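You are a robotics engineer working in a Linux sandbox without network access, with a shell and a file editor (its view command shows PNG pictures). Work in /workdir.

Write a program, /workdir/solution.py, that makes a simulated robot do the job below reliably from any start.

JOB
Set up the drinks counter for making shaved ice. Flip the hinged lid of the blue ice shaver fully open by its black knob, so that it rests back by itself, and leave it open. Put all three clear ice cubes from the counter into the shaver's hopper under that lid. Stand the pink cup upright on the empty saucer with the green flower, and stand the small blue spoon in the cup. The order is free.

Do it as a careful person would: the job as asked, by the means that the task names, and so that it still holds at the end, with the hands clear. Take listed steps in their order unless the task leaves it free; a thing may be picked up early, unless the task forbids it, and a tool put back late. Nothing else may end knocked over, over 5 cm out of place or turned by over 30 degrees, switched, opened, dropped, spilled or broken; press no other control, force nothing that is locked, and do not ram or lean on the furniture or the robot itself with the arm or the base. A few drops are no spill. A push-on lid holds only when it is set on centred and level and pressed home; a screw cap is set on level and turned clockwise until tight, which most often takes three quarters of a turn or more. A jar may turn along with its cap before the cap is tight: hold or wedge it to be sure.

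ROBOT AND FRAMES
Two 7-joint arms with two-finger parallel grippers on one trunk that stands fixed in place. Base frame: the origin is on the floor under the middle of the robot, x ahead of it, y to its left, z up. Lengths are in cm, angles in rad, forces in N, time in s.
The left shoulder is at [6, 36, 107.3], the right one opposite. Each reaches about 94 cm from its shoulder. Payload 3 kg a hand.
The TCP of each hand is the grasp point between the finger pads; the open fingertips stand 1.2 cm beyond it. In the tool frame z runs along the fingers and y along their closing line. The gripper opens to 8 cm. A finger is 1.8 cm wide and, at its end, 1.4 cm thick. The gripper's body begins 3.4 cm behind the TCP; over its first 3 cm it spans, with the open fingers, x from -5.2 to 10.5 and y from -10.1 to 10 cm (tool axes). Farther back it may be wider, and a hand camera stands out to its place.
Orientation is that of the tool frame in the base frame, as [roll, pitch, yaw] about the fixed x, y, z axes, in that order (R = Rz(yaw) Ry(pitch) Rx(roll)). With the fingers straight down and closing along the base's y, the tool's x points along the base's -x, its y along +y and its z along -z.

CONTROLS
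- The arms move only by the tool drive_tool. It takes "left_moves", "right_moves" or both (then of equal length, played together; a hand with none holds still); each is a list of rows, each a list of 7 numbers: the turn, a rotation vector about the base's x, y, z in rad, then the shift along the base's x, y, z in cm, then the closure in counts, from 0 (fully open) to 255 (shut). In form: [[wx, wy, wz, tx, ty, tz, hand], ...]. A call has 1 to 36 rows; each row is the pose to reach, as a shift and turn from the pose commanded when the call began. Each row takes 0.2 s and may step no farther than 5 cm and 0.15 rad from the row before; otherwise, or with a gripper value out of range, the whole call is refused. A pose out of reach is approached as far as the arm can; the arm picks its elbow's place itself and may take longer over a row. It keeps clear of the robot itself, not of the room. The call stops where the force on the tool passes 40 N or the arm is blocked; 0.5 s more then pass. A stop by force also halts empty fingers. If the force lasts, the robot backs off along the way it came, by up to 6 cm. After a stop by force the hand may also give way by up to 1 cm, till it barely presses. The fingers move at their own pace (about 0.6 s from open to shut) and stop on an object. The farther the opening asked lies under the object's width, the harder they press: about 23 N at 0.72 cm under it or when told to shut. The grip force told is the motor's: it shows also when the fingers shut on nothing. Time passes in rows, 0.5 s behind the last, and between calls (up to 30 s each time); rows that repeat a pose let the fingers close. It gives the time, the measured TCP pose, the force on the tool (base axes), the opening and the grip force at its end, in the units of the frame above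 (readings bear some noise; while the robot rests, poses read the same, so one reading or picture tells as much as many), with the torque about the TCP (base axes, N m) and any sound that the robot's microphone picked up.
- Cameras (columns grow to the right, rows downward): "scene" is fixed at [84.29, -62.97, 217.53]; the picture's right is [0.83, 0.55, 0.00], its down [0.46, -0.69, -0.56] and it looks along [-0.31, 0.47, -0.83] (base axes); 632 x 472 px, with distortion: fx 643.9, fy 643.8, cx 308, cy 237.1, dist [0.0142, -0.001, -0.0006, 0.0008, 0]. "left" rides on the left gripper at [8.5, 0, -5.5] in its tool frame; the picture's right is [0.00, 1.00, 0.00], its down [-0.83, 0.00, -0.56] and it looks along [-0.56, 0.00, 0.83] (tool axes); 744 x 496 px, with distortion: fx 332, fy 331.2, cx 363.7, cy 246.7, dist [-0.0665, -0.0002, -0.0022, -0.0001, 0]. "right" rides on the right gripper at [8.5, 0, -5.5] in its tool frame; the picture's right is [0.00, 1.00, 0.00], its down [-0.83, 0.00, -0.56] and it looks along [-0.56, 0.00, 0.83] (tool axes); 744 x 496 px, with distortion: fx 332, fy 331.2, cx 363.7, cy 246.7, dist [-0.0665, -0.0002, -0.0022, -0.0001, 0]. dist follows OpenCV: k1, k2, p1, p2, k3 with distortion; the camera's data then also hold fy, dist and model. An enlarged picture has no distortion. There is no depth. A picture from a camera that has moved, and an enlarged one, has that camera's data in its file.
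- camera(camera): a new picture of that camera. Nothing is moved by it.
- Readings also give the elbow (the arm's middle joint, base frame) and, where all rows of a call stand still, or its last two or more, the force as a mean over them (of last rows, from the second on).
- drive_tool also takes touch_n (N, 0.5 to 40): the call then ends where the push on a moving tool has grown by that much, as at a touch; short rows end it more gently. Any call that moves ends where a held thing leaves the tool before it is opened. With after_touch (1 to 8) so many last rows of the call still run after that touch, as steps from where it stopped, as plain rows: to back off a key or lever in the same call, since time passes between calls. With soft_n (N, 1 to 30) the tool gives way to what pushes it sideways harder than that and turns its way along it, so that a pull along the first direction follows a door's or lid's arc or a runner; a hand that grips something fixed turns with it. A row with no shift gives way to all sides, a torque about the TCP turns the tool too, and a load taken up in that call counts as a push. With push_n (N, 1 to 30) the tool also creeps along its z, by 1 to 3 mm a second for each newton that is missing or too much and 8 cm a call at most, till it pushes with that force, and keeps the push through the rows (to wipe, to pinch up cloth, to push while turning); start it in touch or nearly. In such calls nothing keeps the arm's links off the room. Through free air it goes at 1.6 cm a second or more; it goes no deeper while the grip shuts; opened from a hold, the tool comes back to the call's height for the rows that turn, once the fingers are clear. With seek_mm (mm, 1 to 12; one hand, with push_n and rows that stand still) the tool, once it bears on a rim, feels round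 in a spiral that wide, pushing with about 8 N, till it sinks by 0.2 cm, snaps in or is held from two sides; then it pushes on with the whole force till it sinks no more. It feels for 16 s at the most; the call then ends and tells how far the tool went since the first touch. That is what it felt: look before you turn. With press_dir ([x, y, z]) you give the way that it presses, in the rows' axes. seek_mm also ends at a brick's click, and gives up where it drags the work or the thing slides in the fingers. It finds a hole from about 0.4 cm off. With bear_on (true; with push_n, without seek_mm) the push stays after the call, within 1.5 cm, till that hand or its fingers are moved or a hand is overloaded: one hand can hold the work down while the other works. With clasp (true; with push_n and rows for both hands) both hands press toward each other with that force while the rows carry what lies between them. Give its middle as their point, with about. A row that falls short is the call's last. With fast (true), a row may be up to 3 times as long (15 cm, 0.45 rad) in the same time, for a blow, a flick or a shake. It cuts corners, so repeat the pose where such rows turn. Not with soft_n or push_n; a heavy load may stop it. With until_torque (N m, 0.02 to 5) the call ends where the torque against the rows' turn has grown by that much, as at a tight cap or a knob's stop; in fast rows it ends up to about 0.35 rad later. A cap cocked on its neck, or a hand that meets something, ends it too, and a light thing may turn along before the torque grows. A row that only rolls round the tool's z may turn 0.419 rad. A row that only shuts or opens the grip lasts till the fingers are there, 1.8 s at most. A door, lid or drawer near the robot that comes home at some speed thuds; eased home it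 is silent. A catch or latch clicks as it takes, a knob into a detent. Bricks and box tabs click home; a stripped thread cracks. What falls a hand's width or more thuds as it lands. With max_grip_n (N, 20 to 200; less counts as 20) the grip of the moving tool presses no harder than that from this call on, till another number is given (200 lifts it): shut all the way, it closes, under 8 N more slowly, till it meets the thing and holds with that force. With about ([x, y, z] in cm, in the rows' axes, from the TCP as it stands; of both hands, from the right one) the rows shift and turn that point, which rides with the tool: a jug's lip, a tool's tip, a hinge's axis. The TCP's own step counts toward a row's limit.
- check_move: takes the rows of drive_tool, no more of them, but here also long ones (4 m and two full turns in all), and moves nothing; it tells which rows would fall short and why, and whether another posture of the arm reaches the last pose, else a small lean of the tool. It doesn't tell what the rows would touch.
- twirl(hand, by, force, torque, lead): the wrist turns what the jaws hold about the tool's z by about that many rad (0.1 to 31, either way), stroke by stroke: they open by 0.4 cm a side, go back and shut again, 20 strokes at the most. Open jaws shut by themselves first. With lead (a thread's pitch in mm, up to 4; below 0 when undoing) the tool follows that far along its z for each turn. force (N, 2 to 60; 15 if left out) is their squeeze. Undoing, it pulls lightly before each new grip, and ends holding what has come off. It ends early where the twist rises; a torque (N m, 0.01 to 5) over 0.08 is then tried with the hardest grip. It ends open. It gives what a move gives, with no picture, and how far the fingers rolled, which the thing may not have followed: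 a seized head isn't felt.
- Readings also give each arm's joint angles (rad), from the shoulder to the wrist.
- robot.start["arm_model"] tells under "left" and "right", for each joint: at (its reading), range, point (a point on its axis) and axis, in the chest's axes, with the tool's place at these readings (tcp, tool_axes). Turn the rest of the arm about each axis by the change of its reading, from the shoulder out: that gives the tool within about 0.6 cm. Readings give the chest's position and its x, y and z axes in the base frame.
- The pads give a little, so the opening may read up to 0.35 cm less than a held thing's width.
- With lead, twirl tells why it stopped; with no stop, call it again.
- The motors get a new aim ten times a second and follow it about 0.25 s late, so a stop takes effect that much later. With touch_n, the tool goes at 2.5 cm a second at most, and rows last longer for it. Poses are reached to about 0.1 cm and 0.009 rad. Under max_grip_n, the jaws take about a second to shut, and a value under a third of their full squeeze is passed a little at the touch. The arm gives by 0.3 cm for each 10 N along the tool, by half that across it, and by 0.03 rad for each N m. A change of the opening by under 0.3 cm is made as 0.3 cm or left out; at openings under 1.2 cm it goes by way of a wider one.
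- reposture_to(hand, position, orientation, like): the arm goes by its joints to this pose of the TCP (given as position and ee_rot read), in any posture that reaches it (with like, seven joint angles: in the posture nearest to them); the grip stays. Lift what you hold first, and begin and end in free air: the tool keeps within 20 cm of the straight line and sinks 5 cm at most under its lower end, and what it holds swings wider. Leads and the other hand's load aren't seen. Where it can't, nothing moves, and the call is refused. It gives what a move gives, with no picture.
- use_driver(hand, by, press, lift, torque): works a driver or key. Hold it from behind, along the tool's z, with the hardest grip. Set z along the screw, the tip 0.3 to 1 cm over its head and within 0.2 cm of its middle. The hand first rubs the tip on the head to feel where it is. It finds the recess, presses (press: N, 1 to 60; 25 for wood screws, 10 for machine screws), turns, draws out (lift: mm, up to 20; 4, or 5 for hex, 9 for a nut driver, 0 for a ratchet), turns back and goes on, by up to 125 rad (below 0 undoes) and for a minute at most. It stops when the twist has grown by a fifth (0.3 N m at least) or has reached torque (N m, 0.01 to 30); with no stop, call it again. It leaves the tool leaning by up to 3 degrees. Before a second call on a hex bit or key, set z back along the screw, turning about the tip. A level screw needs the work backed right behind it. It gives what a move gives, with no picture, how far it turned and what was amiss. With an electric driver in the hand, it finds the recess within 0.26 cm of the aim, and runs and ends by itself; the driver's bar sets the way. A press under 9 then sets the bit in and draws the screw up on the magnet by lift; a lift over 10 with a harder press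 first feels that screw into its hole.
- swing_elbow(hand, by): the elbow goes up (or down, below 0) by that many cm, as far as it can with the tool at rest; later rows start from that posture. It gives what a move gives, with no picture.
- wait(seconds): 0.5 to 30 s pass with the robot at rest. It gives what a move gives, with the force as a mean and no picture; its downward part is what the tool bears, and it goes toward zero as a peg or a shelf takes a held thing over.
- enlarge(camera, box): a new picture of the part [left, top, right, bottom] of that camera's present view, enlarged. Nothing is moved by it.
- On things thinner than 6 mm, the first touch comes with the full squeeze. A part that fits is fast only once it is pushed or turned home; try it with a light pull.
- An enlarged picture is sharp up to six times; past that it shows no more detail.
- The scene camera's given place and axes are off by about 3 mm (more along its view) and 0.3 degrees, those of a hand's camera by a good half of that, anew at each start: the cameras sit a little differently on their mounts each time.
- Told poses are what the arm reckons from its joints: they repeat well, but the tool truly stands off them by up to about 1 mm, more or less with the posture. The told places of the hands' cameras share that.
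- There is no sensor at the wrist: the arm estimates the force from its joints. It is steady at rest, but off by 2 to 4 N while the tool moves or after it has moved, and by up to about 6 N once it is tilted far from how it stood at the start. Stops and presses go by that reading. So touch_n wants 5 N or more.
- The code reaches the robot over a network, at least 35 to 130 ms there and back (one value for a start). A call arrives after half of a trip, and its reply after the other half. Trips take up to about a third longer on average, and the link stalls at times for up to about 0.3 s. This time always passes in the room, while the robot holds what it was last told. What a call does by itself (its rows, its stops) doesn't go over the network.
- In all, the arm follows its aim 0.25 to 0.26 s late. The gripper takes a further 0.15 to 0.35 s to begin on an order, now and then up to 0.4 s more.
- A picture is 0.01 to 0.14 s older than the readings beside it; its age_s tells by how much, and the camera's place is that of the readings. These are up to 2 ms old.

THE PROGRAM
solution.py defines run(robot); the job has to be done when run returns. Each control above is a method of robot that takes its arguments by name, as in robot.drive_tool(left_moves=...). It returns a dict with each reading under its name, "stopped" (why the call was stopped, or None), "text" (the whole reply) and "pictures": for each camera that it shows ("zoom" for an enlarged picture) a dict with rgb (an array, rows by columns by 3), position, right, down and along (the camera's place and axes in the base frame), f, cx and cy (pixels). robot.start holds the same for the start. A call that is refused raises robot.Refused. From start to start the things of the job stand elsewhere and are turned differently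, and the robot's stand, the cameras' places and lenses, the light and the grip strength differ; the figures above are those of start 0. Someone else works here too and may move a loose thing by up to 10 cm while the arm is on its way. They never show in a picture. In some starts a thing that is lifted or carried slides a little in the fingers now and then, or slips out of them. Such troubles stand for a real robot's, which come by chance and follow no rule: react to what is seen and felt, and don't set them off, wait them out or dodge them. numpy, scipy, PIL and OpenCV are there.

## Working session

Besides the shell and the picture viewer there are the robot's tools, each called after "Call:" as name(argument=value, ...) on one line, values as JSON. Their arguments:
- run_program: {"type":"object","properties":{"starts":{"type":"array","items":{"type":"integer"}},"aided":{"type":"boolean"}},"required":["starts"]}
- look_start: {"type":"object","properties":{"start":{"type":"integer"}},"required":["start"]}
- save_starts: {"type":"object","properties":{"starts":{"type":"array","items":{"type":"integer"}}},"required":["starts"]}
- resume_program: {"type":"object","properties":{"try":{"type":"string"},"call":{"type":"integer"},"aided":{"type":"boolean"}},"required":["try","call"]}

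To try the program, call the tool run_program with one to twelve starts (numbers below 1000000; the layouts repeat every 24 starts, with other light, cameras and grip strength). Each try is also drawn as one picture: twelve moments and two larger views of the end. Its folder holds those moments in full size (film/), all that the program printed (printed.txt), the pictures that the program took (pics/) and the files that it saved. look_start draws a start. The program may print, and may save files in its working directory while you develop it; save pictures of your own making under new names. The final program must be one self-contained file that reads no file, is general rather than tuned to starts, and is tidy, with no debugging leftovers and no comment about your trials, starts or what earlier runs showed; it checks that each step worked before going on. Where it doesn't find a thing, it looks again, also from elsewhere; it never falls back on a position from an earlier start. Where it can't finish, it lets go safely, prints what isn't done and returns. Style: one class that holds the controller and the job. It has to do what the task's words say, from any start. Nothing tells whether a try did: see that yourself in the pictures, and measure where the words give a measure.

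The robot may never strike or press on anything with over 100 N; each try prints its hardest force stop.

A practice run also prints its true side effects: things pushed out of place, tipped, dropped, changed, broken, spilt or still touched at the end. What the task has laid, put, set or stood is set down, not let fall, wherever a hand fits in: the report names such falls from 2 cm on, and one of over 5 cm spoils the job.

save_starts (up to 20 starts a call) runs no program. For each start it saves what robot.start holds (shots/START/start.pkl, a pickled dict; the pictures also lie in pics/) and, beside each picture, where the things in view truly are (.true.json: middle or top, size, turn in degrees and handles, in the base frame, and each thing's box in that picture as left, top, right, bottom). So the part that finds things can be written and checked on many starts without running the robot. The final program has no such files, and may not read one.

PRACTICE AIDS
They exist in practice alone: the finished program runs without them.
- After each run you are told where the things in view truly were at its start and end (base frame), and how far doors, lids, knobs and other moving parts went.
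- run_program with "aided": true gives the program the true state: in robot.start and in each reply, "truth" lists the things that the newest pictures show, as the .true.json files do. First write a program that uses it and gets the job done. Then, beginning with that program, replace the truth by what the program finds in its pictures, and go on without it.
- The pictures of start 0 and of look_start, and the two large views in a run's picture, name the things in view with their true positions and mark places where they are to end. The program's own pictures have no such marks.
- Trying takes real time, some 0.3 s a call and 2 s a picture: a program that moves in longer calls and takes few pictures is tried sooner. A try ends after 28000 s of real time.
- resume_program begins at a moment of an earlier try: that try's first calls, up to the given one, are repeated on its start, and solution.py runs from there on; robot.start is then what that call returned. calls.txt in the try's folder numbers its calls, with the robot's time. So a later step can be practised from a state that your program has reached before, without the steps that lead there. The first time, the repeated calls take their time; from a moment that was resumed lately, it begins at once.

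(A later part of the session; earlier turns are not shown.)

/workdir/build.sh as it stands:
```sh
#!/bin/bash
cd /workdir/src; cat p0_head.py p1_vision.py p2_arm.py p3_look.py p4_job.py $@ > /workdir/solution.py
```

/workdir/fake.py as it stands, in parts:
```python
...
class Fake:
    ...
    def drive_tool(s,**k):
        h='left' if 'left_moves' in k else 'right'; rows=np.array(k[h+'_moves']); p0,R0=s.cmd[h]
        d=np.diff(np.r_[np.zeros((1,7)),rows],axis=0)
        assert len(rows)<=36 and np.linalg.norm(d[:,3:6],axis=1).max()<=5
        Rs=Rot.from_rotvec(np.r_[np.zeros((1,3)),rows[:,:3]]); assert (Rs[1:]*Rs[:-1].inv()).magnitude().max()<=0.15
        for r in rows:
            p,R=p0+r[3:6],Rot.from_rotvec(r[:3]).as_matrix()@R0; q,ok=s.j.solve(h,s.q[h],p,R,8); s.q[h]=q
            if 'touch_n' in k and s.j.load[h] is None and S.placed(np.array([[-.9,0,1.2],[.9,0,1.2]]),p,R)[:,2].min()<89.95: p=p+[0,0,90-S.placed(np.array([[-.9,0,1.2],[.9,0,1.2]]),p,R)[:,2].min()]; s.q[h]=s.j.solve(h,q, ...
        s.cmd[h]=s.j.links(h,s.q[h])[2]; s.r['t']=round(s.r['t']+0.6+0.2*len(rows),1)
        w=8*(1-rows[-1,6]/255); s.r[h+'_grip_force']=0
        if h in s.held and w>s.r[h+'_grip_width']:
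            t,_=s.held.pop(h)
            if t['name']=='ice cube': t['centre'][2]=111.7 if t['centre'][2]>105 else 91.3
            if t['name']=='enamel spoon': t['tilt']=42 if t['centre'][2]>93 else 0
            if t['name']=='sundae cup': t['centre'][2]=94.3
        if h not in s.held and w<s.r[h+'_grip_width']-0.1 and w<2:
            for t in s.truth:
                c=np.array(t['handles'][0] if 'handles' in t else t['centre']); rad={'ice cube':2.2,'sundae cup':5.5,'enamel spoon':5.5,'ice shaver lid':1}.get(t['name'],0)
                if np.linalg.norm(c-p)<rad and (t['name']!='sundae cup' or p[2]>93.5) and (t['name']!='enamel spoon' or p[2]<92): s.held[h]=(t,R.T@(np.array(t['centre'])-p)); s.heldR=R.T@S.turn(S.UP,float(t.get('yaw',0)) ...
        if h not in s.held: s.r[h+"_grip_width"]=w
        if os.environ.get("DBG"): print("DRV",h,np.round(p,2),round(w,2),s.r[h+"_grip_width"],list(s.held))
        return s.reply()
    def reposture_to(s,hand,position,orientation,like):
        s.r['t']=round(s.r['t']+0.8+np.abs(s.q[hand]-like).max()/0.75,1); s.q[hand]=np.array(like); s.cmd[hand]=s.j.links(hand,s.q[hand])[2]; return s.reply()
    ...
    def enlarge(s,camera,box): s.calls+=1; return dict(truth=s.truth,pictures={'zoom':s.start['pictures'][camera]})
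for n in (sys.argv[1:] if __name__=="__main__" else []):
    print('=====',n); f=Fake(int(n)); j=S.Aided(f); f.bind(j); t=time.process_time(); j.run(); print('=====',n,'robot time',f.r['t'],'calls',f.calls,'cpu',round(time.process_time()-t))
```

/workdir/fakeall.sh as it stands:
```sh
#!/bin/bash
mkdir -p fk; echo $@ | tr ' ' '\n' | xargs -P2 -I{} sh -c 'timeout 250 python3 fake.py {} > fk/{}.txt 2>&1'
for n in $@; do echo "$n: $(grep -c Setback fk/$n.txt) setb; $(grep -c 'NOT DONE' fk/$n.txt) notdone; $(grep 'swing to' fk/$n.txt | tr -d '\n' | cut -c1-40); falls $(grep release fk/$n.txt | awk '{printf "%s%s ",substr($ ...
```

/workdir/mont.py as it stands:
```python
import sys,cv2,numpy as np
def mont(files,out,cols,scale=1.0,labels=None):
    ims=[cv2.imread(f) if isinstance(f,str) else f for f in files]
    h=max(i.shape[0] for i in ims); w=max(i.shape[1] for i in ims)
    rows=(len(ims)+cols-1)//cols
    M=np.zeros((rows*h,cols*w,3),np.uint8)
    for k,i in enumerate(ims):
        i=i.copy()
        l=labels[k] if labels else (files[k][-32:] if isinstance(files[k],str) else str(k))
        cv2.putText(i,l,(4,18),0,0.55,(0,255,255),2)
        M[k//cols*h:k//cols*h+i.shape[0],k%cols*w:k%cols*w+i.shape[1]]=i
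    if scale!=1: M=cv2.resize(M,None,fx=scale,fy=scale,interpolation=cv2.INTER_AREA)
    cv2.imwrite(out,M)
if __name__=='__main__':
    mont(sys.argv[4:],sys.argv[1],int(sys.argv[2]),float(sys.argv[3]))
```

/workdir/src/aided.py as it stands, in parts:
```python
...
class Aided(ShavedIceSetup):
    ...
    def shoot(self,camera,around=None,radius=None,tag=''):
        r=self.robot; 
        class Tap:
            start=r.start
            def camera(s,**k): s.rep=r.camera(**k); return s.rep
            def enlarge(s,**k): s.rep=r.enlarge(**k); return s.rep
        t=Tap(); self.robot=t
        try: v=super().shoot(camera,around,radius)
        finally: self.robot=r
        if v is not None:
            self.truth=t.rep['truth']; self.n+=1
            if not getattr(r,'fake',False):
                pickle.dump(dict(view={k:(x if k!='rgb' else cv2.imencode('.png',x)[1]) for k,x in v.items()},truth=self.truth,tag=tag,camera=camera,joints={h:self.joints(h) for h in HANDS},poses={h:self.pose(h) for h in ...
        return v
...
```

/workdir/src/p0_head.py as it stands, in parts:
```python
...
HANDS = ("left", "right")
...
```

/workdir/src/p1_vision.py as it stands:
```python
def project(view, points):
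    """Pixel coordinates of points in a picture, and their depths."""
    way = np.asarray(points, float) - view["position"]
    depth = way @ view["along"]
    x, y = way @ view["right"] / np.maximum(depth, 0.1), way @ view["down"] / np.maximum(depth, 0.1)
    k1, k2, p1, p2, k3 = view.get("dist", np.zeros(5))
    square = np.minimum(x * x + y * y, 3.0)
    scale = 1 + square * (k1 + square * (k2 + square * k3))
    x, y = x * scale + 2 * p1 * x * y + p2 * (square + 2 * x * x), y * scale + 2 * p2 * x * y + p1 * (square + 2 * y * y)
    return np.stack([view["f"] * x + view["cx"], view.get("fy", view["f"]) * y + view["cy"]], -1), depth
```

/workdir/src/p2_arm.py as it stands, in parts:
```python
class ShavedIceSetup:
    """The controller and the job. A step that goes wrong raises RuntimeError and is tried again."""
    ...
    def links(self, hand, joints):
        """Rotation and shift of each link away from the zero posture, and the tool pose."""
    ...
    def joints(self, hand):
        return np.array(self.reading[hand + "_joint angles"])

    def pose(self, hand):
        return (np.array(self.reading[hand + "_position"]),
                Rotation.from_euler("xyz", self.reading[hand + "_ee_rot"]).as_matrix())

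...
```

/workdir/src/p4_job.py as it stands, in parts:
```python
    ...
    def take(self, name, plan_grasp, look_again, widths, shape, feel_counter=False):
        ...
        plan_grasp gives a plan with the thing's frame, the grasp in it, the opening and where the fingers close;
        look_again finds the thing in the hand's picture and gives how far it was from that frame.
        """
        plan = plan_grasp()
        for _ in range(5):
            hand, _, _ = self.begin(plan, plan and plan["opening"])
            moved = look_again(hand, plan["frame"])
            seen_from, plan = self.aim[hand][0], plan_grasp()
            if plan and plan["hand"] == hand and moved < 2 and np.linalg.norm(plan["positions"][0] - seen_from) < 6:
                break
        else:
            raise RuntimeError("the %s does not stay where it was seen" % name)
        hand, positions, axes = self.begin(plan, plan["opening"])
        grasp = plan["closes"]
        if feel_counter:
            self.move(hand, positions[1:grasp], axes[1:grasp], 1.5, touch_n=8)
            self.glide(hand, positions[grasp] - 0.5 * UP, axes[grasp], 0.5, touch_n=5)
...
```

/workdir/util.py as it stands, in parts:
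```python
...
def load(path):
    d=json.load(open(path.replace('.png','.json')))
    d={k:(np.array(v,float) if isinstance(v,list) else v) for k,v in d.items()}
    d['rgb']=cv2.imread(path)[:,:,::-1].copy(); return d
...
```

```bash
cd /workdir && python3 - <<'E'
s=open('fake.py').read()
s=s.replace("if t['name']=='enamel spoon': t['tilt']=42 if t['centre'][2]>93 else 0","if t['name']=='enamel spoon':\n                t['tilt']=42 if t['centre'][2]>93 else 0\n                if not t['tilt']: t['centre'][2]=90.2")
open('fake.py','w').write(s)
E
./fakeall.sh 6 8 9 14 17 22;  for n in 6 8 9 14 17; do echo "== $n"; grep -m1 -B4 Setback fk/$n.txt | cut -c1-150; grep "spoon grasp" fk/$n.txt | uniq| head -3| cut -c1-150; done
```

```text
6: 0 setb; 0 notdone;   swing to 110; falls l1.5 r1.0 r1.0 l1.0 r1.5 r1.75 l1.5 r1.75 r1.25 ; 6 robot time 172.4 calls 140 cpu 15
8: 0 setb; 0 notdone;   swing to 91; falls l1.5 r1.0 r1.0 l1.5 r1.25 r1.5 l1.25 r1.5 l2.25 ; 8 robot time 191.8 calls 149 cpu 15
9: 0 setb; 0 notdone;   swing to 110; falls l1.5 r1.0 r1.0 l1.0 r1.5 r1.75 l1.25 r1.75 r1.25 ; 9 robot time 167.1 calls 139 cpu 15
14: 0 setb; 0 notdone;   swing to 110; falls l1.5 r1.0 r1.0 l1.0 r1.5 l1.75 l1.25 r1.5 r1.25 ; 14 robot time 184.1 calls 142 cpu 16
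17: 0 setb; 0 notdone;   swing to 110; falls l1.5 r1.0 r1.0 l1.0 r1.5 r1.75 l1.5 r1.75 l1.25 ; 17 robot time 183.4 calls 142 cpu 14
22: 0 setb; 0 notdone;   swing to 76; falls l3.75 r1.75 r1.5 l3.75 r1.5 r1.5 l3.5 r1.75 r1.0 ; 22 robot time 178.3 calls 136 cpu 11
== 6
  spoon grasp ('left', array([-3.5,  0. ,  1. ]), array([ 0.,  0., -1.]), array([ 1., -0.,  0.]))
  spoon grasp ('right', array([-5. ,  0. ,  1.2]), array([ 0.21,  0.  , -0.98]), array([-0.98,  0.  , -0.21]))
== 8
  spoon grasp ('right', array([-2.9,  0. ,  1.3]), array([-0.5 ,  0.  , -0.87]), array([ 0.87, -0.  , -0.5 ]))
  spoon grasp ('right', array([-3.7,  0. ,  1.2]), array([ 0.21,  0.  , -0.98]), array([ 0.98, -0.  ,  0.21]))
== 9
  spoon grasp ('right', array([-3.5,  0. ,  1. ]), array([ 0.,  0., -1.]), array([ 1., -0.,  0.]))
  spoon grasp ('right', array([-5.3,  0. ,  1.3]), array([ 0.42,  0.  , -0.91]), array([ 0.91, -0.  ,  0.42]))
== 14
  spoon grasp ('left', array([-3.5,  0. ,  1. ]), array([ 0.,  0., -1.]), array([ 1., -0.,  0.]))
  spoon grasp ('left', array([-5.3,  0. ,  1.3]), array([ 0.42,  0.  , -0.91]), array([ 0.91, -0.  ,  0.42]))
== 17
  spoon grasp ('left', array([-3.5,  0. ,  1. ]), array([ 0.,  0., -1.]), array([ 1., -0.,  0.]))
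  spoon grasp ('right', array([-5. ,  0. ,  1.2]), array([ 0.21,  0.  , -0.98]), array([-0.98,  0.  , -0.21]))
```

Call:
run_program(starts=[0,1,6], aided=true)

```text
start 0: the program ran to its end; ended at 200 s after 120 calls; force stops 0; side effects: none; picture: runs/007_start0/film.png
truly, at the start (base frame, cm): ice shaver lid middle [59.8, -8.0, 116.5], turned to -0.0 degrees (shut 0.0, open 110.0); ice cube middle [56.7, 13.6, 91.3], turned 16.0 degrees; ice cube middle [35.1, 10.2, 91.3], turned 40.0 degrees; ice cube middle [34.2, 15.9, 91.3], turned 2.0 degrees; sundae cup middle [54.6, -24.4, 93.3], turned -172.0 degrees; talavera saucer middle [48.5, 30.0, 91.0], turned 112.0 degrees; enamel spoon middle [37.3, -8.2, 90.2], turned 38.0 degrees; sundae cup top [54.6, -24.4, 90.4], turned -172.0 degrees; ice shaver crank middle [60.0, -18.5, 114.4], turned to 0.0 degrees (shut 0.0, open 360.0)
truly, at the end (base frame, cm): ice shaver lid middle [67.8, -8.0, 121.9], turned to 110.0 degrees (shut 0.0, open 110.0); ice cube middle [60.6, -7.2, 111.7], turned -65.0 degrees; ice shaver hopper top [60.0, -8.0, 110.4], turned -90.0 degrees; ice cube middle [57.7, -8.3, 111.8], turned -78.0 degrees; ice cube middle [61.5, -10.9, 111.8], turned 164.0 degrees; sundae cup middle [48.1, 30.0, 94.3], turned -166.0 degrees; talavera saucer middle [48.5, 30.0, 91.0], turned 112.0 degrees; enamel spoon middle [46.4, 28.3, 95.9], turned 46.0 degrees; sundae cup top [48.1, 30.0, 91.4], turned -166.0 degrees; ice shaver crank middle [60.0, -18.5, 114.4], turned to -0.0 degrees (shut 0.0, open 360.0); ice shaver middle [60.0, -8.0, 103.0], turned -90.0 degrees
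truly, parts that move: ice shaver lid turns from 0 (shut) to 110 (open) degrees: -0 at the start, -0 to 110 on the way, 110 at the end; ice shaver crank turns from 0 (shut) to 360 (open) degrees: 0 at the start, 0 to 0 on the way, -0 at the end; rotary grater crank turns from 0 (shut) to 360 (open) degrees: 0 at the start, 0 to 0 on the way, 0 at the end; street window right first slat turns from 0 (shut) to 88 (open) degrees: 0 at the start, 0 to 0 on the way, 0 at the end; street window right second slat turns from 0 (shut) to 88 (open) degrees: 0 at the start, 0 to 0 on the way, 0 at the end; fourth drinks drawer slides from 0 (shut) to 340 (open) mm: 0 at the start, 0 to 0 on the way, 0 at the end; third drinks drawer slides from 0 (shut) to 340 (open) mm: 0 at the start, 0 to 0 on the way, 0 at the end
STEP survey 0.0
STEP open_lid 9.8
  lid -0.0
  swing to 110
  lid 110.0
STEP load_ice 39.1
  release left 1.5
  release right 1.0
  release right 1.5
  hopper [array([ 0.6,  0.6, 21.7])]
STEP load_ice 67.2
  release left 1.5
  release right 1.5
  release right 1.25
   settle 89.8 right stopped in row 5 (right hand): the force on the tool changed by as much as was asked; the  [ 57.6  -8.4 113.7] [57.64, -8.39, 114.88] [-0.3, -1.0, 2.9] 2.76 []
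  hopper [array([ 0.8,  0.7, 21.7]), array([-2.3, -0.3, 21.8])]
STEP load_ice 93.5
  release left 2.0
  release right 1.5
  release right 1.75
   settle 114.9 right stopped in row 5 (right hand): the force on the tool changed by as much as was asked; the  [ 61.6  -8.5 114.4] [61.62, -8.41, 115.28] [-0.4, 0.5, 2.0] 2.76 []
  hopper [array([ 0.6,  0.8, 21.7]), array([-2.3, -0.3, 21.8]), array([ 1.5, -2.9, 21.8])]
STEP set_cup 119.3
   choose plan_cup_grasp ('left', 'right') 5832 2.1s ('right', 1.94, [0.1, -0.2, -0.0, 2.5, 0.3, 0.8, 0.2])
   route right 4 0.0s
   choose plan_cup_grasp ('left', 'right') 5832 2.2s ('right', 1.68, [0.1, -0.2, -0.0, 2.5, 0.3, 0.8, 0.2])
  cup held [48.5 30.  96.5] [([48.0, 30.0, 96.3], 2)]
   settle 148.4 right stopped in row 4 (right hand): the force on the tool changed by as much as was asked; the  [47.  25.9 95.4] [47.08, 25.99, 96.07] [-1.2, -0.9, 1.2] 0.33 []
STEP stand_spoon 159.9
  spoon grasp ('left', array([-5.3,  0. ,  1.3]), array([ 0.42,  0.  , -0.91]), array([ 0.91, -0.  ,  0.42]))
  spoon grasp ('left', array([-5.3,  0. ,  1.3]), array([ 0.42,  0.  , -0.91]), array([ 0.91, -0.  ,  0.42]))
   settle 175.2 left stopped in row 4 (left hand): the force on the tool changed by as much as was asked; the c [ 33.1 -11.5  91. ] [33.1, -11.54, 91.48] [-1.8, -1.3, -0.3] 2.79 []
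  spoon held [ 45.3  27.2 104.8] [([45.3, 27.1, 104.8], 49)]
STEP final_look 197.1
Setback: it found no way there; nothing moved.
STEP clear_hands 199.5
Setback: it found no way there; nothing moved.
Done: the lid is fully open.
Done: all ice cubes are in the hopper.
Done: the cup stands on the saucer.
Done: the spoon stands in the cup.

start 1: the program ran to its end; ended at 56 s after 63 calls; force stops 0; side effects: none; picture: runs/007_start1/film.png
truly, at the start (base frame, cm): ice shaver lid middle [74.5, -3.0, 116.5], turned to -0.0 degrees (shut 0.0, open 110.0); ice cube middle [60.2, 17.4, 91.3], turned 169.0 degrees; ice shaver hopper top [74.7, -3.0, 110.4], turned -90.0 degrees; ice cube middle [39.8, 15.8, 91.3], turned 167.0 degrees; ice cube middle [85.1, 14.1, 91.3], turned -109.0 degrees; sundae cup middle [40.7, -17.5, 93.3], turned 25.0 degrees; talavera saucer middle [44.8, 27.9, 91.0], turned 176.0 degrees; enamel spoon middle [44.7, 3.4, 90.2], turned -50.0 degrees; sundae cup top [40.7, -17.5, 90.4], turned 25.0 degrees; ice shaver crank middle [74.7, -13.5, 114.4], turned to -0.0 degrees (shut 0.0, open 360.0)
truly, at the end (base frame, cm): ice shaver lid middle [74.5, -3.0, 116.5], turned to -0.0 degrees (shut 0.0, open 110.0); ice cube middle [60.2, 17.4, 91.3], turned 169.0 degrees; ice shaver hopper top [74.7, -3.0, 110.4], turned -90.0 degrees; ice cube middle [39.8, 15.8, 91.3], turned 167.0 degrees; ice cube middle [85.1, 14.1, 91.3], turned -109.0 degrees; sundae cup middle [45.0, 27.7, 94.3], turned 28.0 degrees; talavera saucer middle [44.8, 27.9, 91.0], turned 176.0 degrees; enamel spoon middle [44.7, 3.4, 90.2], turned -50.0 degrees; sundae cup top [45.0, 27.7, 91.4], turned 28.0 degrees; rotary grater middle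 [77.1, 35.0, 102.7], turned -90.0 degrees; cheese chunk middle [58.8, 56.4, 92.5], turned 90.0 degrees; cheese chunk middle [63.0, 57.2, 92.5], turned 90.0 degrees; talavera saucer middle [60.6, 58.0, 91.0], turned -55.0 degrees; cheese chunk middle [60.3, 60.5, 92.5], turned 90.0 degrees; rotary grater crank middle [85.4, 35.0, 110.9], turned to -0.0 degrees (shut 0.0, open 360.0)
truly, parts that move: ice shaver lid turns from 0 (shut) to 110 (open) degrees: -0 at the start, -0 to -0 on the way, -0 at the end; ice shaver crank turns from 0 (shut) to 360 (open) degrees: -0 at the start, -0 to -0 on the way, -0 at the end; rotary grater crank turns from 0 (shut) to 360 (open) degrees: -0 at the start, -0 to -0 on the way, -0 at the end; fourth drinks drawer slides from 0 (shut) to 340 (open) mm: 0 at the start, 0 to 0 on the way, 0 at the end; third drinks drawer slides from 0 (shut) to 340 (open) mm: 0 at the start, 0 to 0 on the way, 0 at the end
was asked; the c [49.1 28.7 95.4] [49.14, 28.64, 96.16] [0.0, -0.1, -0.5] 0.25 []
STEP stand_spoon 47.3
  spoon grasp ('right', array([-3.7,  0. ,  1.2]), array([ 0.21,  0.  , -0.98]), array([ 0.98, -0.  ,  0.21]))
Setback: it found no way there; nothing moved.
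STEP stand_spoon 47.3
  spoon grasp ('right', array([-3.7,  0. ,  1.2]), array([ 0.21,  0.  , -0.98]), array([ 0.98, -0.  ,  0.21]))
Setback: it found no way there; nothing moved.
STEP open_lid 47.3
Setback: it found no way there; nothing moved.
STEP open_lid 47.3
Setback: it found no way there; nothing moved.
STEP load_ice 47.3
Setback: the lid is not open.
STEP load_ice 47.3
Setback: the lid is not open.
STEP stand_spoon 47.3
  spoon grasp ('right', array([-3.7,  0. ,  1.2]), array([ 0.21,  0.  , -0.98]), array([ 0.98, -0.  ,  0.21]))
Setback: it found no way there; nothing moved.
STEP stand_spoon 47.3
  spoon grasp ('right', array([-3.7,  0. ,  1.2]), array([ 0.21,  0.  , -0.98]), array([ 0.98, -0.  ,  0.21]))
Setback: it found no way there; nothing moved.
STEP open_lid 47.3
Setback: it found no way there; nothing moved.
STEP open_lid 47.3
Setback: it found no way there; nothing moved.
STEP load_ice 47.3
Setback: the lid is not open.
STEP load_ice 47.3
Setback: the lid is not open.
STEP stand_spoon 47.3
  spoon grasp ('right', array([-3.7,  0. ,  1.2]), array([ 0.21,  0.  , -0.98]), array([ 0.98, -0.  ,  0.21]))
Setback: it found no way there; nothing moved.
STEP stand_spoon 47.3
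  spoon grasp ('right', array([-3.7,  0. ,  1.2]), array([ 0.21,  0.  , -0.98]), array([ 0.98, -0.  ,  0.21]))
Setback: it found no way there; nothing moved.
STEP open_lid 47.3
Setback: it found no way there; nothing moved.
STEP open_lid 47.3
Setback: it found no way there; nothing moved.
STEP load_ice 47.3
Setback: the lid is not open.
STEP load_ice 47.3
Setback: the lid is not open.
STEP stand_spoon 47.3
  spoon grasp ('right', array([-3.7,  0. ,  1.2]), array([ 0.21,  0.  , -0.98]), array([ 0.98, -0.  ,  0.21]))
Setback: it found no way there; nothing moved.
STEP stand_spoon 47.3
  spoon grasp ('right', array([-3.7,  0. ,  1.2]), array([ 0.21,  0.  , -0.98]), array([ 0.98, -0.  ,  0.21]))
Setback: it found no way there; nothing moved.
STEP final_look 47.3
Setback: it found no way there; nothing moved.
STEP clear_hands 47.3
Setback: it found no way there; nothing moved.
NOT DONE: the lid is fully open.
NOT DONE: all ice cubes are in the hopper.
Done: the cup stands on the saucer.
NOT DONE: the spoon stands in the cup.

start 6: the program ran to its end; ended at 222 s after 135 calls; force stops 0; side effects: none; picture: runs/007_start6/film.png
truly, at the start (base frame, cm): ice shaver lid middle [64.8, -8.0, 116.5], turned to -0.0 degrees (shut 0.0, open 110.0); ice cube middle [53.6, 15.6, 91.3], turned -176.0 degrees; ice cube middle [65.2, 13.7, 91.3], turned 141.0 degrees; ice cube middle [48.1, 6.7, 91.3], turned -63.0 degrees; sundae cup middle [57.7, -23.6, 93.3], turned 89.0 degrees; talavera saucer middle [53.5, 30.0, 91.0], turned 112.0 degrees; enamel spoon middle [43.4, -13.7, 90.2], turned -177.0 degrees; sundae cup top [57.7, -23.6, 90.4], turned 89.0 degrees; ice shaver crank middle [65.0, -18.5, 114.4], turned to 0.0 degrees (shut 0.0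, open 360.0)
truly, at the end (base frame, cm): ice shaver lid middle [72.6, -8.0, 121.9], turned to 108.3 degrees (shut 0.0, open 110.0); ice cube middle [63.4, -7.7, 111.7], turned 62.0 degrees; ice shaver hopper top [65.0, -8.0, 110.4], turned -90.0 degrees; ice cube middle [64.2, -8.2, 114.3], turned 58.0 degrees; ice cube middle [68.0, -7.4, 111.8], turned 157.0 degrees; sundae cup middle [53.7, 29.8, 94.3], turned 88.0 degrees; talavera saucer middle [53.5, 30.0, 91.0], turned 112.0 degrees; enamel spoon middle [43.1, 30.5, 91.6], turned -18.0 degrees; sundae cup top [53.7, 29.8, 91.4], turned 88.0 degrees; ice shaver crank middle [65.0, -18.5, 114.4], turned to 0.0 degrees (shut 0.0, open 360.0); ice shaver middle [65.0, -8.0, 103.0], turned -90.0 degrees
truly, parts that move: ice shaver lid turns from 0 (shut) to 110 (open) degrees: -0 at the start, -0 to 108.4 on the way, 108.3 at the end; ice shaver crank turns from 0 (shut) to 360 (open) degrees: 0 at the start, 0 to 0 on the way, 0 at the end; rotary grater crank turns from 0 (shut) to 360 (open) degrees: 0 at the start, 0 to 0 on the way, 0 at the end; street window right first slat turns from 0 (shut) to 88 (open) degrees: 0 at the start, 0 to 0 on the way, 0 at the end; fourth drinks drawer slides from 0 (shut) to 340 (open) mm: 0 at the start, 0 to 0 on the way, 0 at the end; street window right second slat turns from 0 (shut) to 88 (open) degrees: 0 at the start, 0 to 0 on the way, 0 at the end; third drinks drawer slides from 0 (shut) to 340 (open) mm: 0 at the start, 0 to 0 on the way, 0 at the end
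_lid 10.0
  lid -0.0
  swing to 110
  lid 108.2
STEP load_ice 40.8
  release left 1.5
  release right 1.0
  release right 1.25
  hopper [array([-1.6,  0.3, 21.7])]
STEP load_ice 68.0
  release left 2.0
  release right 2.0
  release right 1.75
  hopper [array([-1.6,  0.3, 21.7]), array([ 3. ,  0.6, 21.8])]
STEP load_ice 95.0
  release left 1.5
  release right 1.25
  release right 1.25
   settle 119.5 right stopped in row 5 (right hand): the force on the tool changed by as much as was asked; the  [ 64.2  -8.2 113.7] [64.28, -8.17, 115.01] [-1.3, -2.1, 0.5] 2.78 []
  hopper [array([-1.6,  0.3, 21.7]), array([-0.8, -0.2, 24.3]), array([ 3. ,  0.6, 21.8])]
STEP set_cup 123.8
   choose plan_cup_grasp ('left', 'right') 5832 1.9s ('right', 1.6, [0.1, -0.1, -0.0, 2.4, 0.3, 0.8, 0.2])
   choose plan_cup_grasp ('left', 'right') 5832 1.5s ('right', 1.3, [0.1, -0.1, -0.0, 2.4, 0.3, 0.8, 0.2])
  cup held [53.6 30.  96.5] [([53.4, 29.9, 96.4], 1)]
   settle 149.9 right stopped in row 4 (right hand): the force on the tool changed by as much as was asked; the  [52.  25.9 95.4] [52.03, 25.98, 96.02] [0.6, 0.7, 0.2] 0.24 []
STEP stand_spoon 160.1
  spoon grasp ('left', array([-3.5,  0. ,  1. ]), array([ 0.,  0., -1.]), array([ 1., -0.,  0.]))
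  spoon grasp ('left', array([-3.5,  0. ,  1. ]), array([ 0.,  0., -1.]), array([ 1., -0.,  0.]))
   settle 174.9 left stopped in row 4 (left hand): the force on the tool changed by as much as was asked; the c [ 46.9 -13.5  90.7] [46.88, -13.53, 91.24] [0.4, 1.0, 1.6] 2.83 []
   settle 187.0 left stopped in row 4 (left hand): the force on the tool changed by as much as was asked; the c [43.9  5.9 90.6] [43.91, 5.86, 91.3] [1.1, 0.5, 0.5] 0.84 []
STEP stand_spoon 189.4
  spoon grasp ('right', array([-5. ,  0. ,  1.2]), array([ 0.21,  0.  , -0.98]), array([-0.98,  0.  , -0.21]))
  spoon grasp ('right', array([-5. ,  0. ,  1.2]), array([ 0.21,  0.  , -0.98]), array([-0.98,  0.  , -0.21]))
   settle 204.3 right stopped in row 4 (right hand): the force on the tool changed by as much as was asked; the  [43.3  4.4 90.9] [43.34, 4.37, 91.34] [0.6, 1.6, 0.5] 2.75 []
  spoon held [ 49.6  30.9 104.9] [([45.1, 32.1, 109.4], 48)]
Setback: it found no way there; nothing moved.
STEP final_look 221.4
Setback: it found no way there; nothing moved.
STEP clear_hands 221.4
Setback: it found no way there; nothing moved.
Done: the lid is fully open.
Done: all ice cubes are in the hopper.
Done: the cup stands on the saucer.
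Done: the spoon stands in the cup.
```

```bash
cd /workdir/runs && for d in 007_start0 007_start1 007_start6; do ls -l --time-style=full-iso $d | awk '{print $7,$9}' | sort | sed -n '2p;$p'; done; head -12 007_start1/calls.txt | cut -c1-260; tail -4 007_start0/calls.txt | cut -c1-300; head -12 007_start1/printed.txt
```

```text
00:00:00.000000000 calls.txt
17:04:30.336355713 film
00:00:00.000000000 calls.txt
16:59:19.996342623 film
00:00:00.000000000 calls.txt
17:06:03.640359648 film
1 5.1 s reposture_to
2 9.9 s reposture_to
3 10.0 s camera
4 10.1 s camera
5 10.1 s enlarge
6 13.1 s reposture_to
7 15.5 s reposture_to
8 15.5 s camera
9 15.6 s enlarge
10 18.6 s reposture_to
11 18.9 s camera
12 19.0 s camera
115 194.0 s reposture_to
116 197.1 s reposture_to
117 197.1 s camera
118 199.5 s reposture_to
STEP survey 0.0
STEP open_lid 9.9
  lid -0.0
  swing to 74
Setback: it found no way there; nothing moved.
STEP open_lid 18.6
Setback: it found no way there; nothing moved.
STEP load_ice 18.6
Setback: the lid is not open.
STEP load_ice 18.6
Setback: the lid is not open.
STEP set_cup 18.6
```

View /workdir/runs/007_start6/film.png

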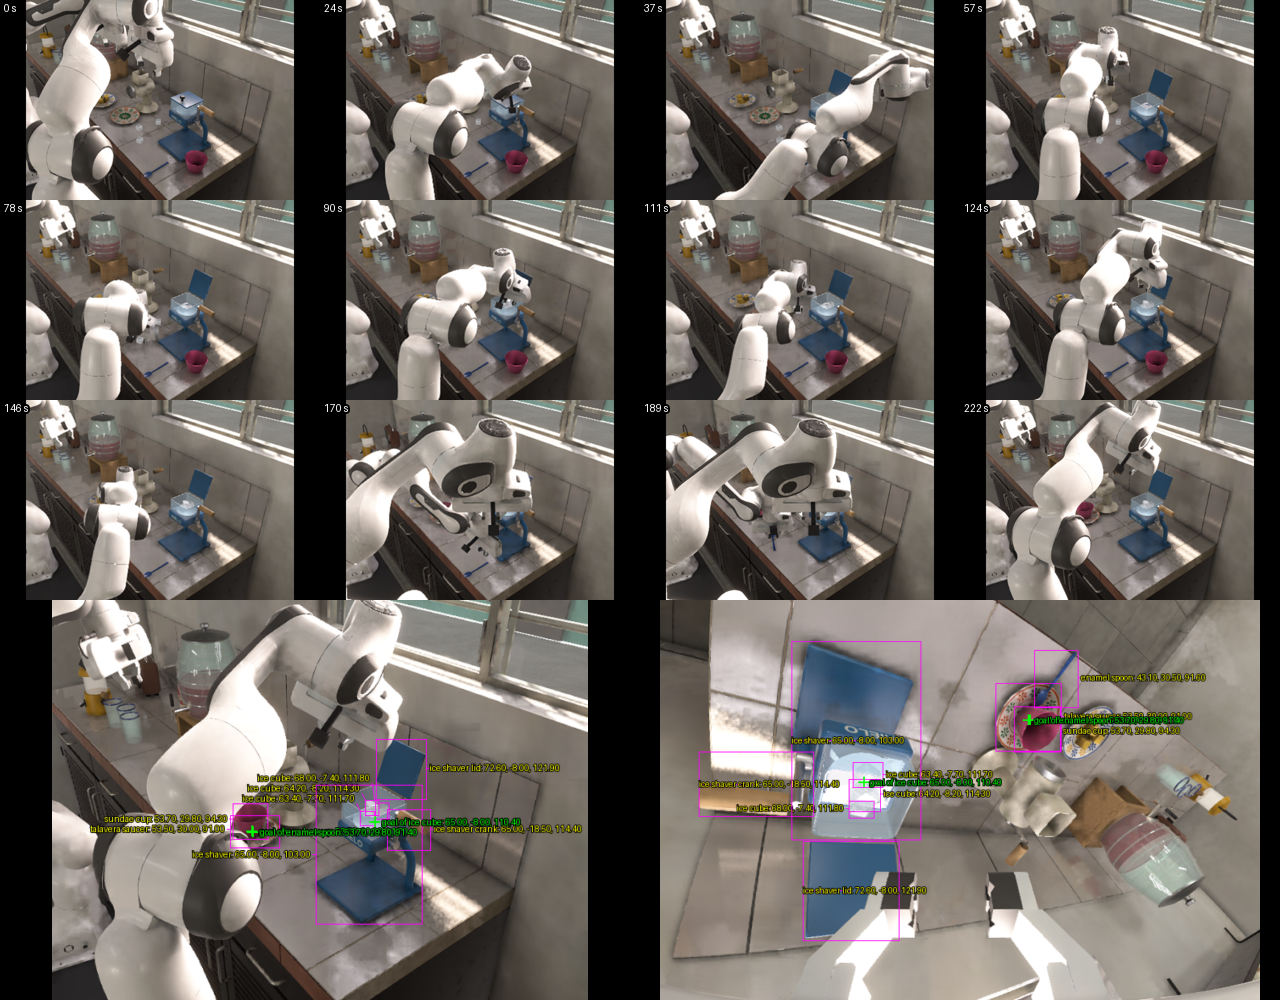

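```bash
cd /workdir && cat > shotlib.py <<'E'
import pickle,glob,cv2,numpy as np
def shot(p):
    d=pickle.load(open(p,'rb')); v=d['view']; v['rgb']=cv2.imdecode(v['rgb'],1)
    for k in('position','right','down','along','dist'):
        if k in v: v[k]=np.array(v[k],float)
    d['path']=p; return d
def sheet(paths,out,cols=3,scale=0.58):
    ims=[]
    for p in paths:
        im=p if isinstance(p,np.ndarray) else shot(p)['view']['rgb'][:,:,::-1]
        c=np.zeros((500,744,3),np.uint8); c[:im.shape[0],:im.shape[1]]=im[:500,:744]
        c=cv2.resize(c,None,fx=scale,fy=scale,interpolation=cv2.INTER_AREA)
        if isinstance(p,str): cv2.putText(c,p.split('/')[-2][4:]+' '+p.split('/')[-1][4:-4],(3,12),0,0.42,(0,255,255),1)
        ims.append(c)
    while len(ims)%cols: ims.append(ims[0]*0)
    cv2.imwrite(out,np.vstack([np.hstack(ims[i:i+cols]) for i in range(0,len(ims),cols)]))
if __name__=='__main__':
    import sys; sheet(sys.argv[3:],'v/a.png',int(sys.argv[1]),float(sys.argv[2]))
E
ls runs/007_start6/ | tr '\n' ' '; python3 shotlib.py 3 0.58 runs/007_start6/shot*spoon* runs/007_start0/shot*spoon*
python3 - <<'E'
from shotlib import *
for p in sorted(glob.glob('/workdir/runs/007_start6/shot*')):
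    d=shot(p)
    s=[(t['centre'],t['yaw'],t['tilt']) for t in d['truth'] if t['name']=='enamel spoon']
    if int(p.split('shot')[1][:3])>18: print(p[-28:],d['t'],s,d['widths'])
E
```

```text
calls.txt film film.png pics printed.txt solution.py Traceback (most recent call last):
  File "/workdir/shotlib.py", line 18, in <module>
    import sys; sheet(sys.argv[3:],'v/a.png',int(sys.argv[1]),float(sys.argv[2]))
                ~~~~~^^^^^^^^^^^^^^^^^^^^^^^^^^^^^^^^^^^^^^^^^^^^^^^^^^^^^^^^^^^^
  File "/workdir/shotlib.py", line 10, in sheet
    im=p if isinstance(p,np.ndarray) else shot(p)['view']['rgb'][:,:,::-1]
                                          ~~~~^^^
  File "/workdir/shotlib.py", line 3, in shot
    d=pickle.load(open(p,'rb')); v=d['view']; v['rgb']=cv2.imdecode(v['rgb'],1)
                  ~~~~^^^^^^^^
FileNotFoundError: [Errno 2] No such file or directory: 'runs/007_start6/shot*spoon*'
```

View /workdir/v/a.png

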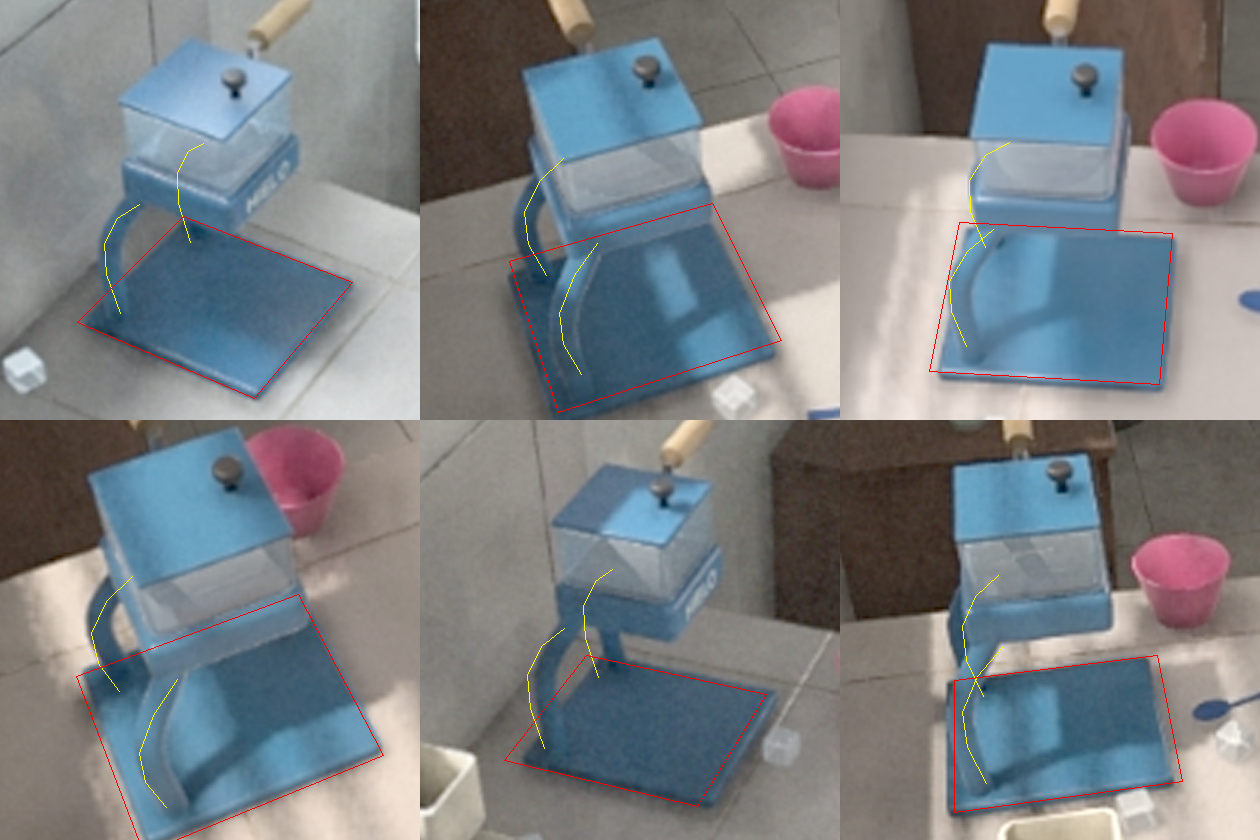

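```bash
cd /workdir && ls runs/007_start6/pics | grep -v 'json' | tr '\n' ' '; ls runs/007_start6/pics | grep true | head -3; cat runs/007_start6/pics/$(ls runs/007_start6/pics | grep json | tail -1); sed -i "s/if not getattr(r,'fake',False):/if type(r).__name__!='Fake':/" src/aided.py; python3 mont.py v/a.png 3 0.58 $(ls runs/007_start6/pics/*.png | tail -9)
```

```text
000_left.png 000_right.png 000_scene.png 004_left.png 005_right.png 006_zoom.png 010_right.png 011_zoom.png 025_right.png 026_zoom.png 031_right.png 046_zoom.png 051_right.png 066_zoom.png 072_right.png 087_zoom.png 088_scene.png 089_left.png 095_right.png 103_right.png 104_zoom.png 114_left.png 115_scene.png 116_right.png 120_left.png 134_scene.png 135_right.png 140_right.png 150_right.png 151_zoom.png 152_zoom.png {"position": [24.0, 46.02, 141.02], "right": [0.8075, 0.5899, -0.0028], "down": [0.3572, -0.4851, 0.7982], "along": [0.4695, -0.6456, -0.6024], "f": 764.6, "cx": 162.8, "cy": 527.0, "age_s": 0.107}
```

View /workdir/v/a.png

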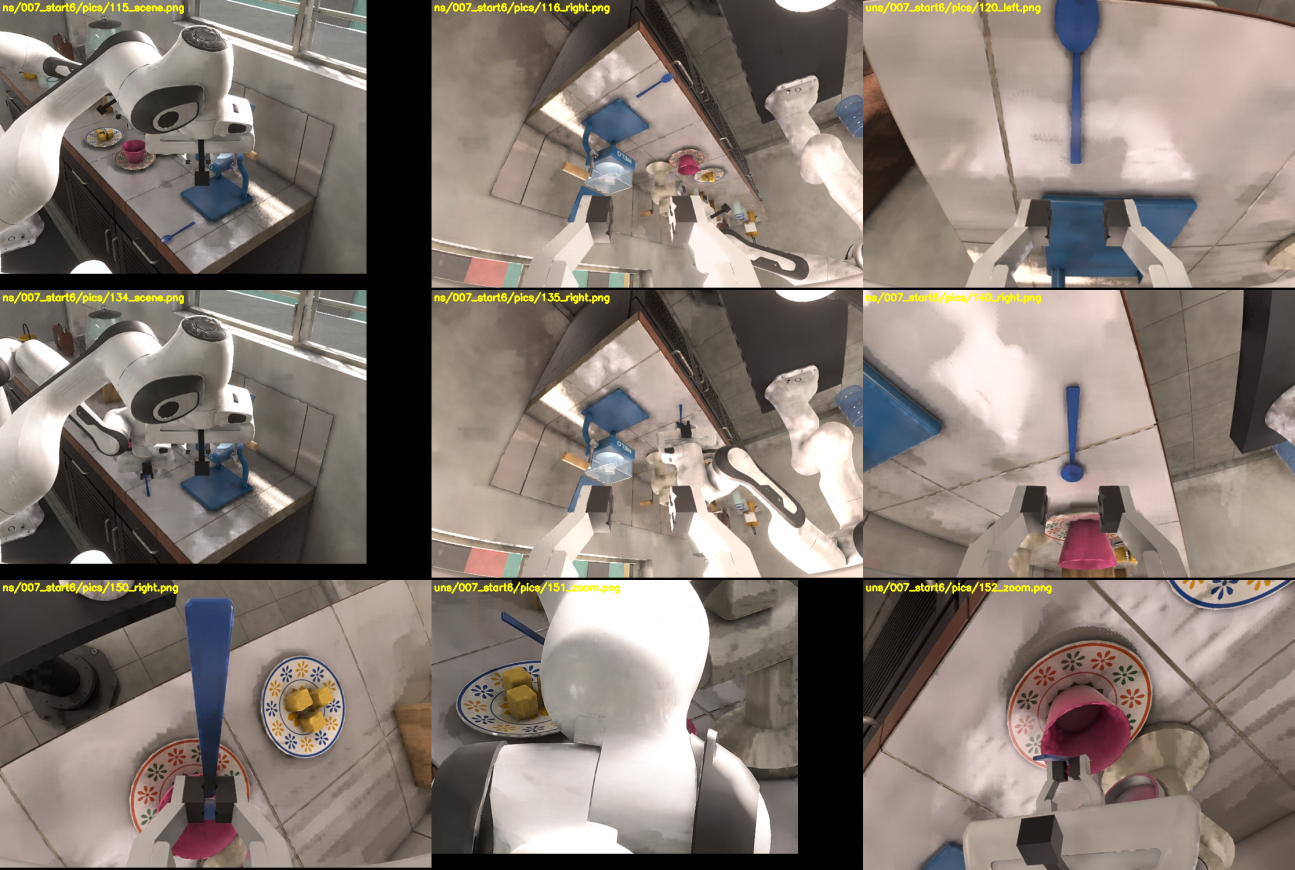

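```bash
cd /workdir && cat > src/x1.py <<'E'

def run(robot):
    st=robot.start
    import pickle
    if 'arm_model' not in st: print('keys',list(st))
    j=ShavedIceSetup(robot)
    np.set_printoptions(precision=2,suppress=True,linewidth=200)
    for h in HANDS: print(h,j.joints(h),j.pose(h)[0],'park',j.parked[h]); print(j.arms[h]['limits'])
    h='right'
    def go(q,like=True):
        p,a=j.links(h,q)[2]; t=j.reading['t']
        try:
            r=robot.reposture_to(hand=h,position=p.tolist(),orientation=Rotation.from_matrix(a).as_euler('xyz').tolist(),**({'like':q.tolist()} if like else {}))
            j.reading=r; print('  ok',q,j.joints(h),round(r['t']-t,1)); return True
        except robot.Refused as e: print('  refused',q,p,e); return False
    q0=j.joints(h); g=j.parked[h]
    line=np.linspace(q0,g,11); print(j.links(h,line)[2][0])
    for s in (1,0.5,0.25,0.1):
        if go(q0+s*(g-q0)): break
    go(g)
E
./build.sh x1.py
```

```text
(no output)
```

Call:
resume_program(try="runs/007_start1", call=10)

```text
start 1: the program ran to its end; ended at 20 s after 2 calls; force stops 0; side effects: none; picture: runs/008_start1/film.png
truly, at the start (base frame, cm): ice shaver lid middle [74.5, -3.0, 116.5], turned to -0.0 degrees (shut 0.0, open 110.0); ice cube middle [60.2, 17.4, 91.3], turned 169.0 degrees; ice shaver hopper top [74.7, -3.0, 110.4], turned -90.0 degrees; ice cube middle [39.8, 15.8, 91.3], turned 167.0 degrees; ice cube middle [85.1, 14.1, 91.3], turned -109.0 degrees; sundae cup middle [40.7, -17.5, 93.3], turned 25.0 degrees; talavera saucer middle [44.8, 27.9, 91.0], turned 176.0 degrees; enamel spoon middle [44.7, 3.4, 90.2], turned -50.0 degrees; sundae cup top [40.7, -17.5, 90.4], turned 25.0 degrees; ice shaver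 crank middle [74.7, -13.5, 114.4], turned to -0.0 degrees (shut 0.0, open 360.0)
truly, at the end (base frame, cm): ice shaver lid middle [74.5, -3.0, 116.5], turned to -0.0 degrees (shut 0.0, open 110.0); ice cube middle [60.2, 17.4, 91.3], turned 169.0 degrees; ice shaver hopper top [74.7, -3.0, 110.4], turned -90.0 degrees; ice cube middle [39.8, 15.8, 91.3], turned 167.0 degrees; ice cube middle [85.1, 14.1, 91.3], turned -109.0 degrees; sundae cup middle [40.7, -17.5, 93.3], turned 25.0 degrees; talavera saucer middle [44.8, 27.9, 91.0], turned 176.0 degrees; enamel spoon middle [44.7, 3.4, 90.2], turned -50.0 degrees; sundae cup top [40.7, -17.5, 90.4], turned 25.0 degrees; rotary grater crank middle [85.4, 35.0, 110.9], turned to -0.0 degrees (shut 0.0, open 360.0)
truly, parts that move: ice shaver lid turns from 0 (shut) to 110 (open) degrees: -0 at the start, -0 to -0 on the way, -0 at the end; ice shaver crank turns from 0 (shut) to 360 (open) degrees: -0 at the start, -0 to -0 on the way, -0 at the end; rotary grater crank turns from 0 (shut) to 360 (open) degrees: -0 at the start, -0 to -0 on the way, -0 at the end
left [ 0.28 -0.28 -0.09  1.62 -0.5   1.77 -1.11] [ 51.12  38.67 138.39] park [-0.19 -0.89 -0.08  2.04  0.25  1.85 -1.09]
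[[-2.86 -1.73 -2.86  0.1  -2.86 -0.58 -3.65]
 [ 2.86  1.73  2.86  3.04  2.86  3.12  2.08]]
right [-0.17 -0.89 -0.09  2.04  0.24  1.85 -1.08] [ 29.89 -38.07 138.52] park [-0.19 -0.89 -0.08  2.04  0.25  1.85 -1.09]
[[-2.86 -1.73 -2.86  0.1  -2.86 -0.58 -3.65]
 [ 2.86  1.73  2.86  3.04  2.86  3.12  2.08]]
[[ 29.89 -38.12 138.55]
 [ 29.88 -38.12 138.55]
 [ 29.88 -38.12 138.54]
 [ 29.87 -38.12 138.54]
 [ 29.87 -38.11 138.54]
 [ 29.86 -38.11 138.54]
 [ 29.86 -38.11 138.54]
 [ 29.85 -38.11 138.54]
 [ 29.85 -38.11 138.54]
 [ 29.84 -38.11 138.53]
 [ 29.84 -38.1  138.53]]
  ok [-0.19 -0.89 -0.08  2.04  0.25  1.85 -1.09] [-0.17 -0.89 -0.09  2.04  0.24  1.85 -1.08] 0.8
  ok [-0.19 -0.89 -0.08  2.04  0.25  1.85 -1.09] [-0.17 -0.89 -0.09  2.04  0.24  1.85 -1.08] 0.8
```

```bash
cd /workdir && sed -i "s/h='right'/h='left'/; /for h in HANDS: print/d" src/x1.py && sed -i 's/^    go(g)$/    go(g) or go(g,False)\n    go(q0); go(g)/' src/x1.py && ./build.sh x1.py
```

```text
(no output)
```

Call:
resume_program(try="runs/007_start1", call=10)

```text
start 1: the program ran to its end; ended at 23 s after 5 calls; force stops 0; side effects: none; picture: runs/009_start1/film.png
truly, at the start (base frame, cm): ice shaver lid middle [74.5, -3.0, 116.5], turned to -0.0 degrees (shut 0.0, open 110.0); ice cube middle [60.2, 17.4, 91.3], turned 169.0 degrees; ice shaver hopper top [74.7, -3.0, 110.4], turned -90.0 degrees; ice cube middle [39.8, 15.8, 91.3], turned 167.0 degrees; ice cube middle [85.1, 14.1, 91.3], turned -109.0 degrees; sundae cup middle [40.7, -17.5, 93.3], turned 25.0 degrees; talavera saucer middle [44.8, 27.9, 91.0], turned 176.0 degrees; enamel spoon middle [44.7, 3.4, 90.2], turned -50.0 degrees; sundae cup top [40.7, -17.5, 90.4], turned 25.0 degrees; ice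 shaver crank middle [74.7, -13.5, 114.4], turned to -0.0 degrees (shut 0.0, open 360.0)
truly, at the end (base frame, cm): ice shaver lid middle [74.5, -3.0, 116.5], turned to -0.0 degrees (shut 0.0, open 110.0); ice cube middle [60.2, 17.4, 91.3], turned 169.0 degrees; ice shaver hopper top [74.7, -3.0, 110.4], turned -90.0 degrees; ice cube middle [39.8, 15.8, 91.3], turned 167.0 degrees; ice cube middle [85.1, 14.1, 91.3], turned -109.0 degrees; sundae cup middle [40.7, -17.5, 93.3], turned 25.0 degrees; talavera saucer middle [44.8, 27.9, 91.0], turned 176.0 degrees; enamel spoon middle [44.7, 3.4, 90.2], turned -50.0 degrees; sundae cup top [40.7, -17.5, 90.4], turned 25.0 degrees; rotary grater crank middle [85.4, 35.0, 110.9], turned to -0.0 degrees (shut 0.0, open 360.0)
truly, parts that move: ice shaver lid turns from 0 (shut) to 110 (open) degrees: -0 at the start, -0 to -0 on the way, -0 at the end; ice shaver crank turns from 0 (shut) to 360 (open) degrees: -0 at the start, -0 to -0 on the way, -0 at the end; rotary grater crank turns from 0 (shut) to 360 (open) degrees: -0 at the start, -0 to -0 on the way, -0 at the end
[[ 51.13  38.65 138.43]
 [ 48.82  39.64 138.4 ]
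 [ 46.5   40.37 138.37]
 [ 44.19  40.83 138.35]
 [ 41.92  41.05 138.35]
 [ 39.7   41.04 138.35]
 [ 37.55  40.81 138.37]
 [ 35.47  40.39 138.39]
 [ 33.49  39.78 138.43]
 [ 31.61  39.02 138.48]
 [ 29.84  38.1  138.53]]
  refused [-0.19 -0.89 -0.08  2.04  0.25  1.85 -1.09] [ 29.84  38.1  138.53] it found no way there; nothing moved
  ok [ 0.05 -0.58 -0.09  1.83 -0.12  1.81 -1.1 ] [ 0.06 -0.58 -0.09  1.83 -0.13  1.81 -1.1 ] 1.4
  ok [-0.19 -0.89 -0.08  2.04  0.25  1.85 -1.09] [-0.18 -0.89 -0.08  2.04  0.25  1.85 -1.09] 1.2
  ok [ 0.28 -0.28 -0.09  1.62 -0.5   1.77 -1.11] [ 0.27 -0.27 -0.08  1.62 -0.5   1.77 -1.11] 1.8
  refused [-0.19 -0.89 -0.08  2.04  0.25  1.85 -1.09] [ 29.84  38.1  138.53] it found no way there; nothing moved
```

```bash
cd /workdir && python3 mont.py v/a.png 4 0.5 $(ls runs/007_start6/pics/*.png | sed -n '4,16p;19,21p')
```

```text
(no output)
```

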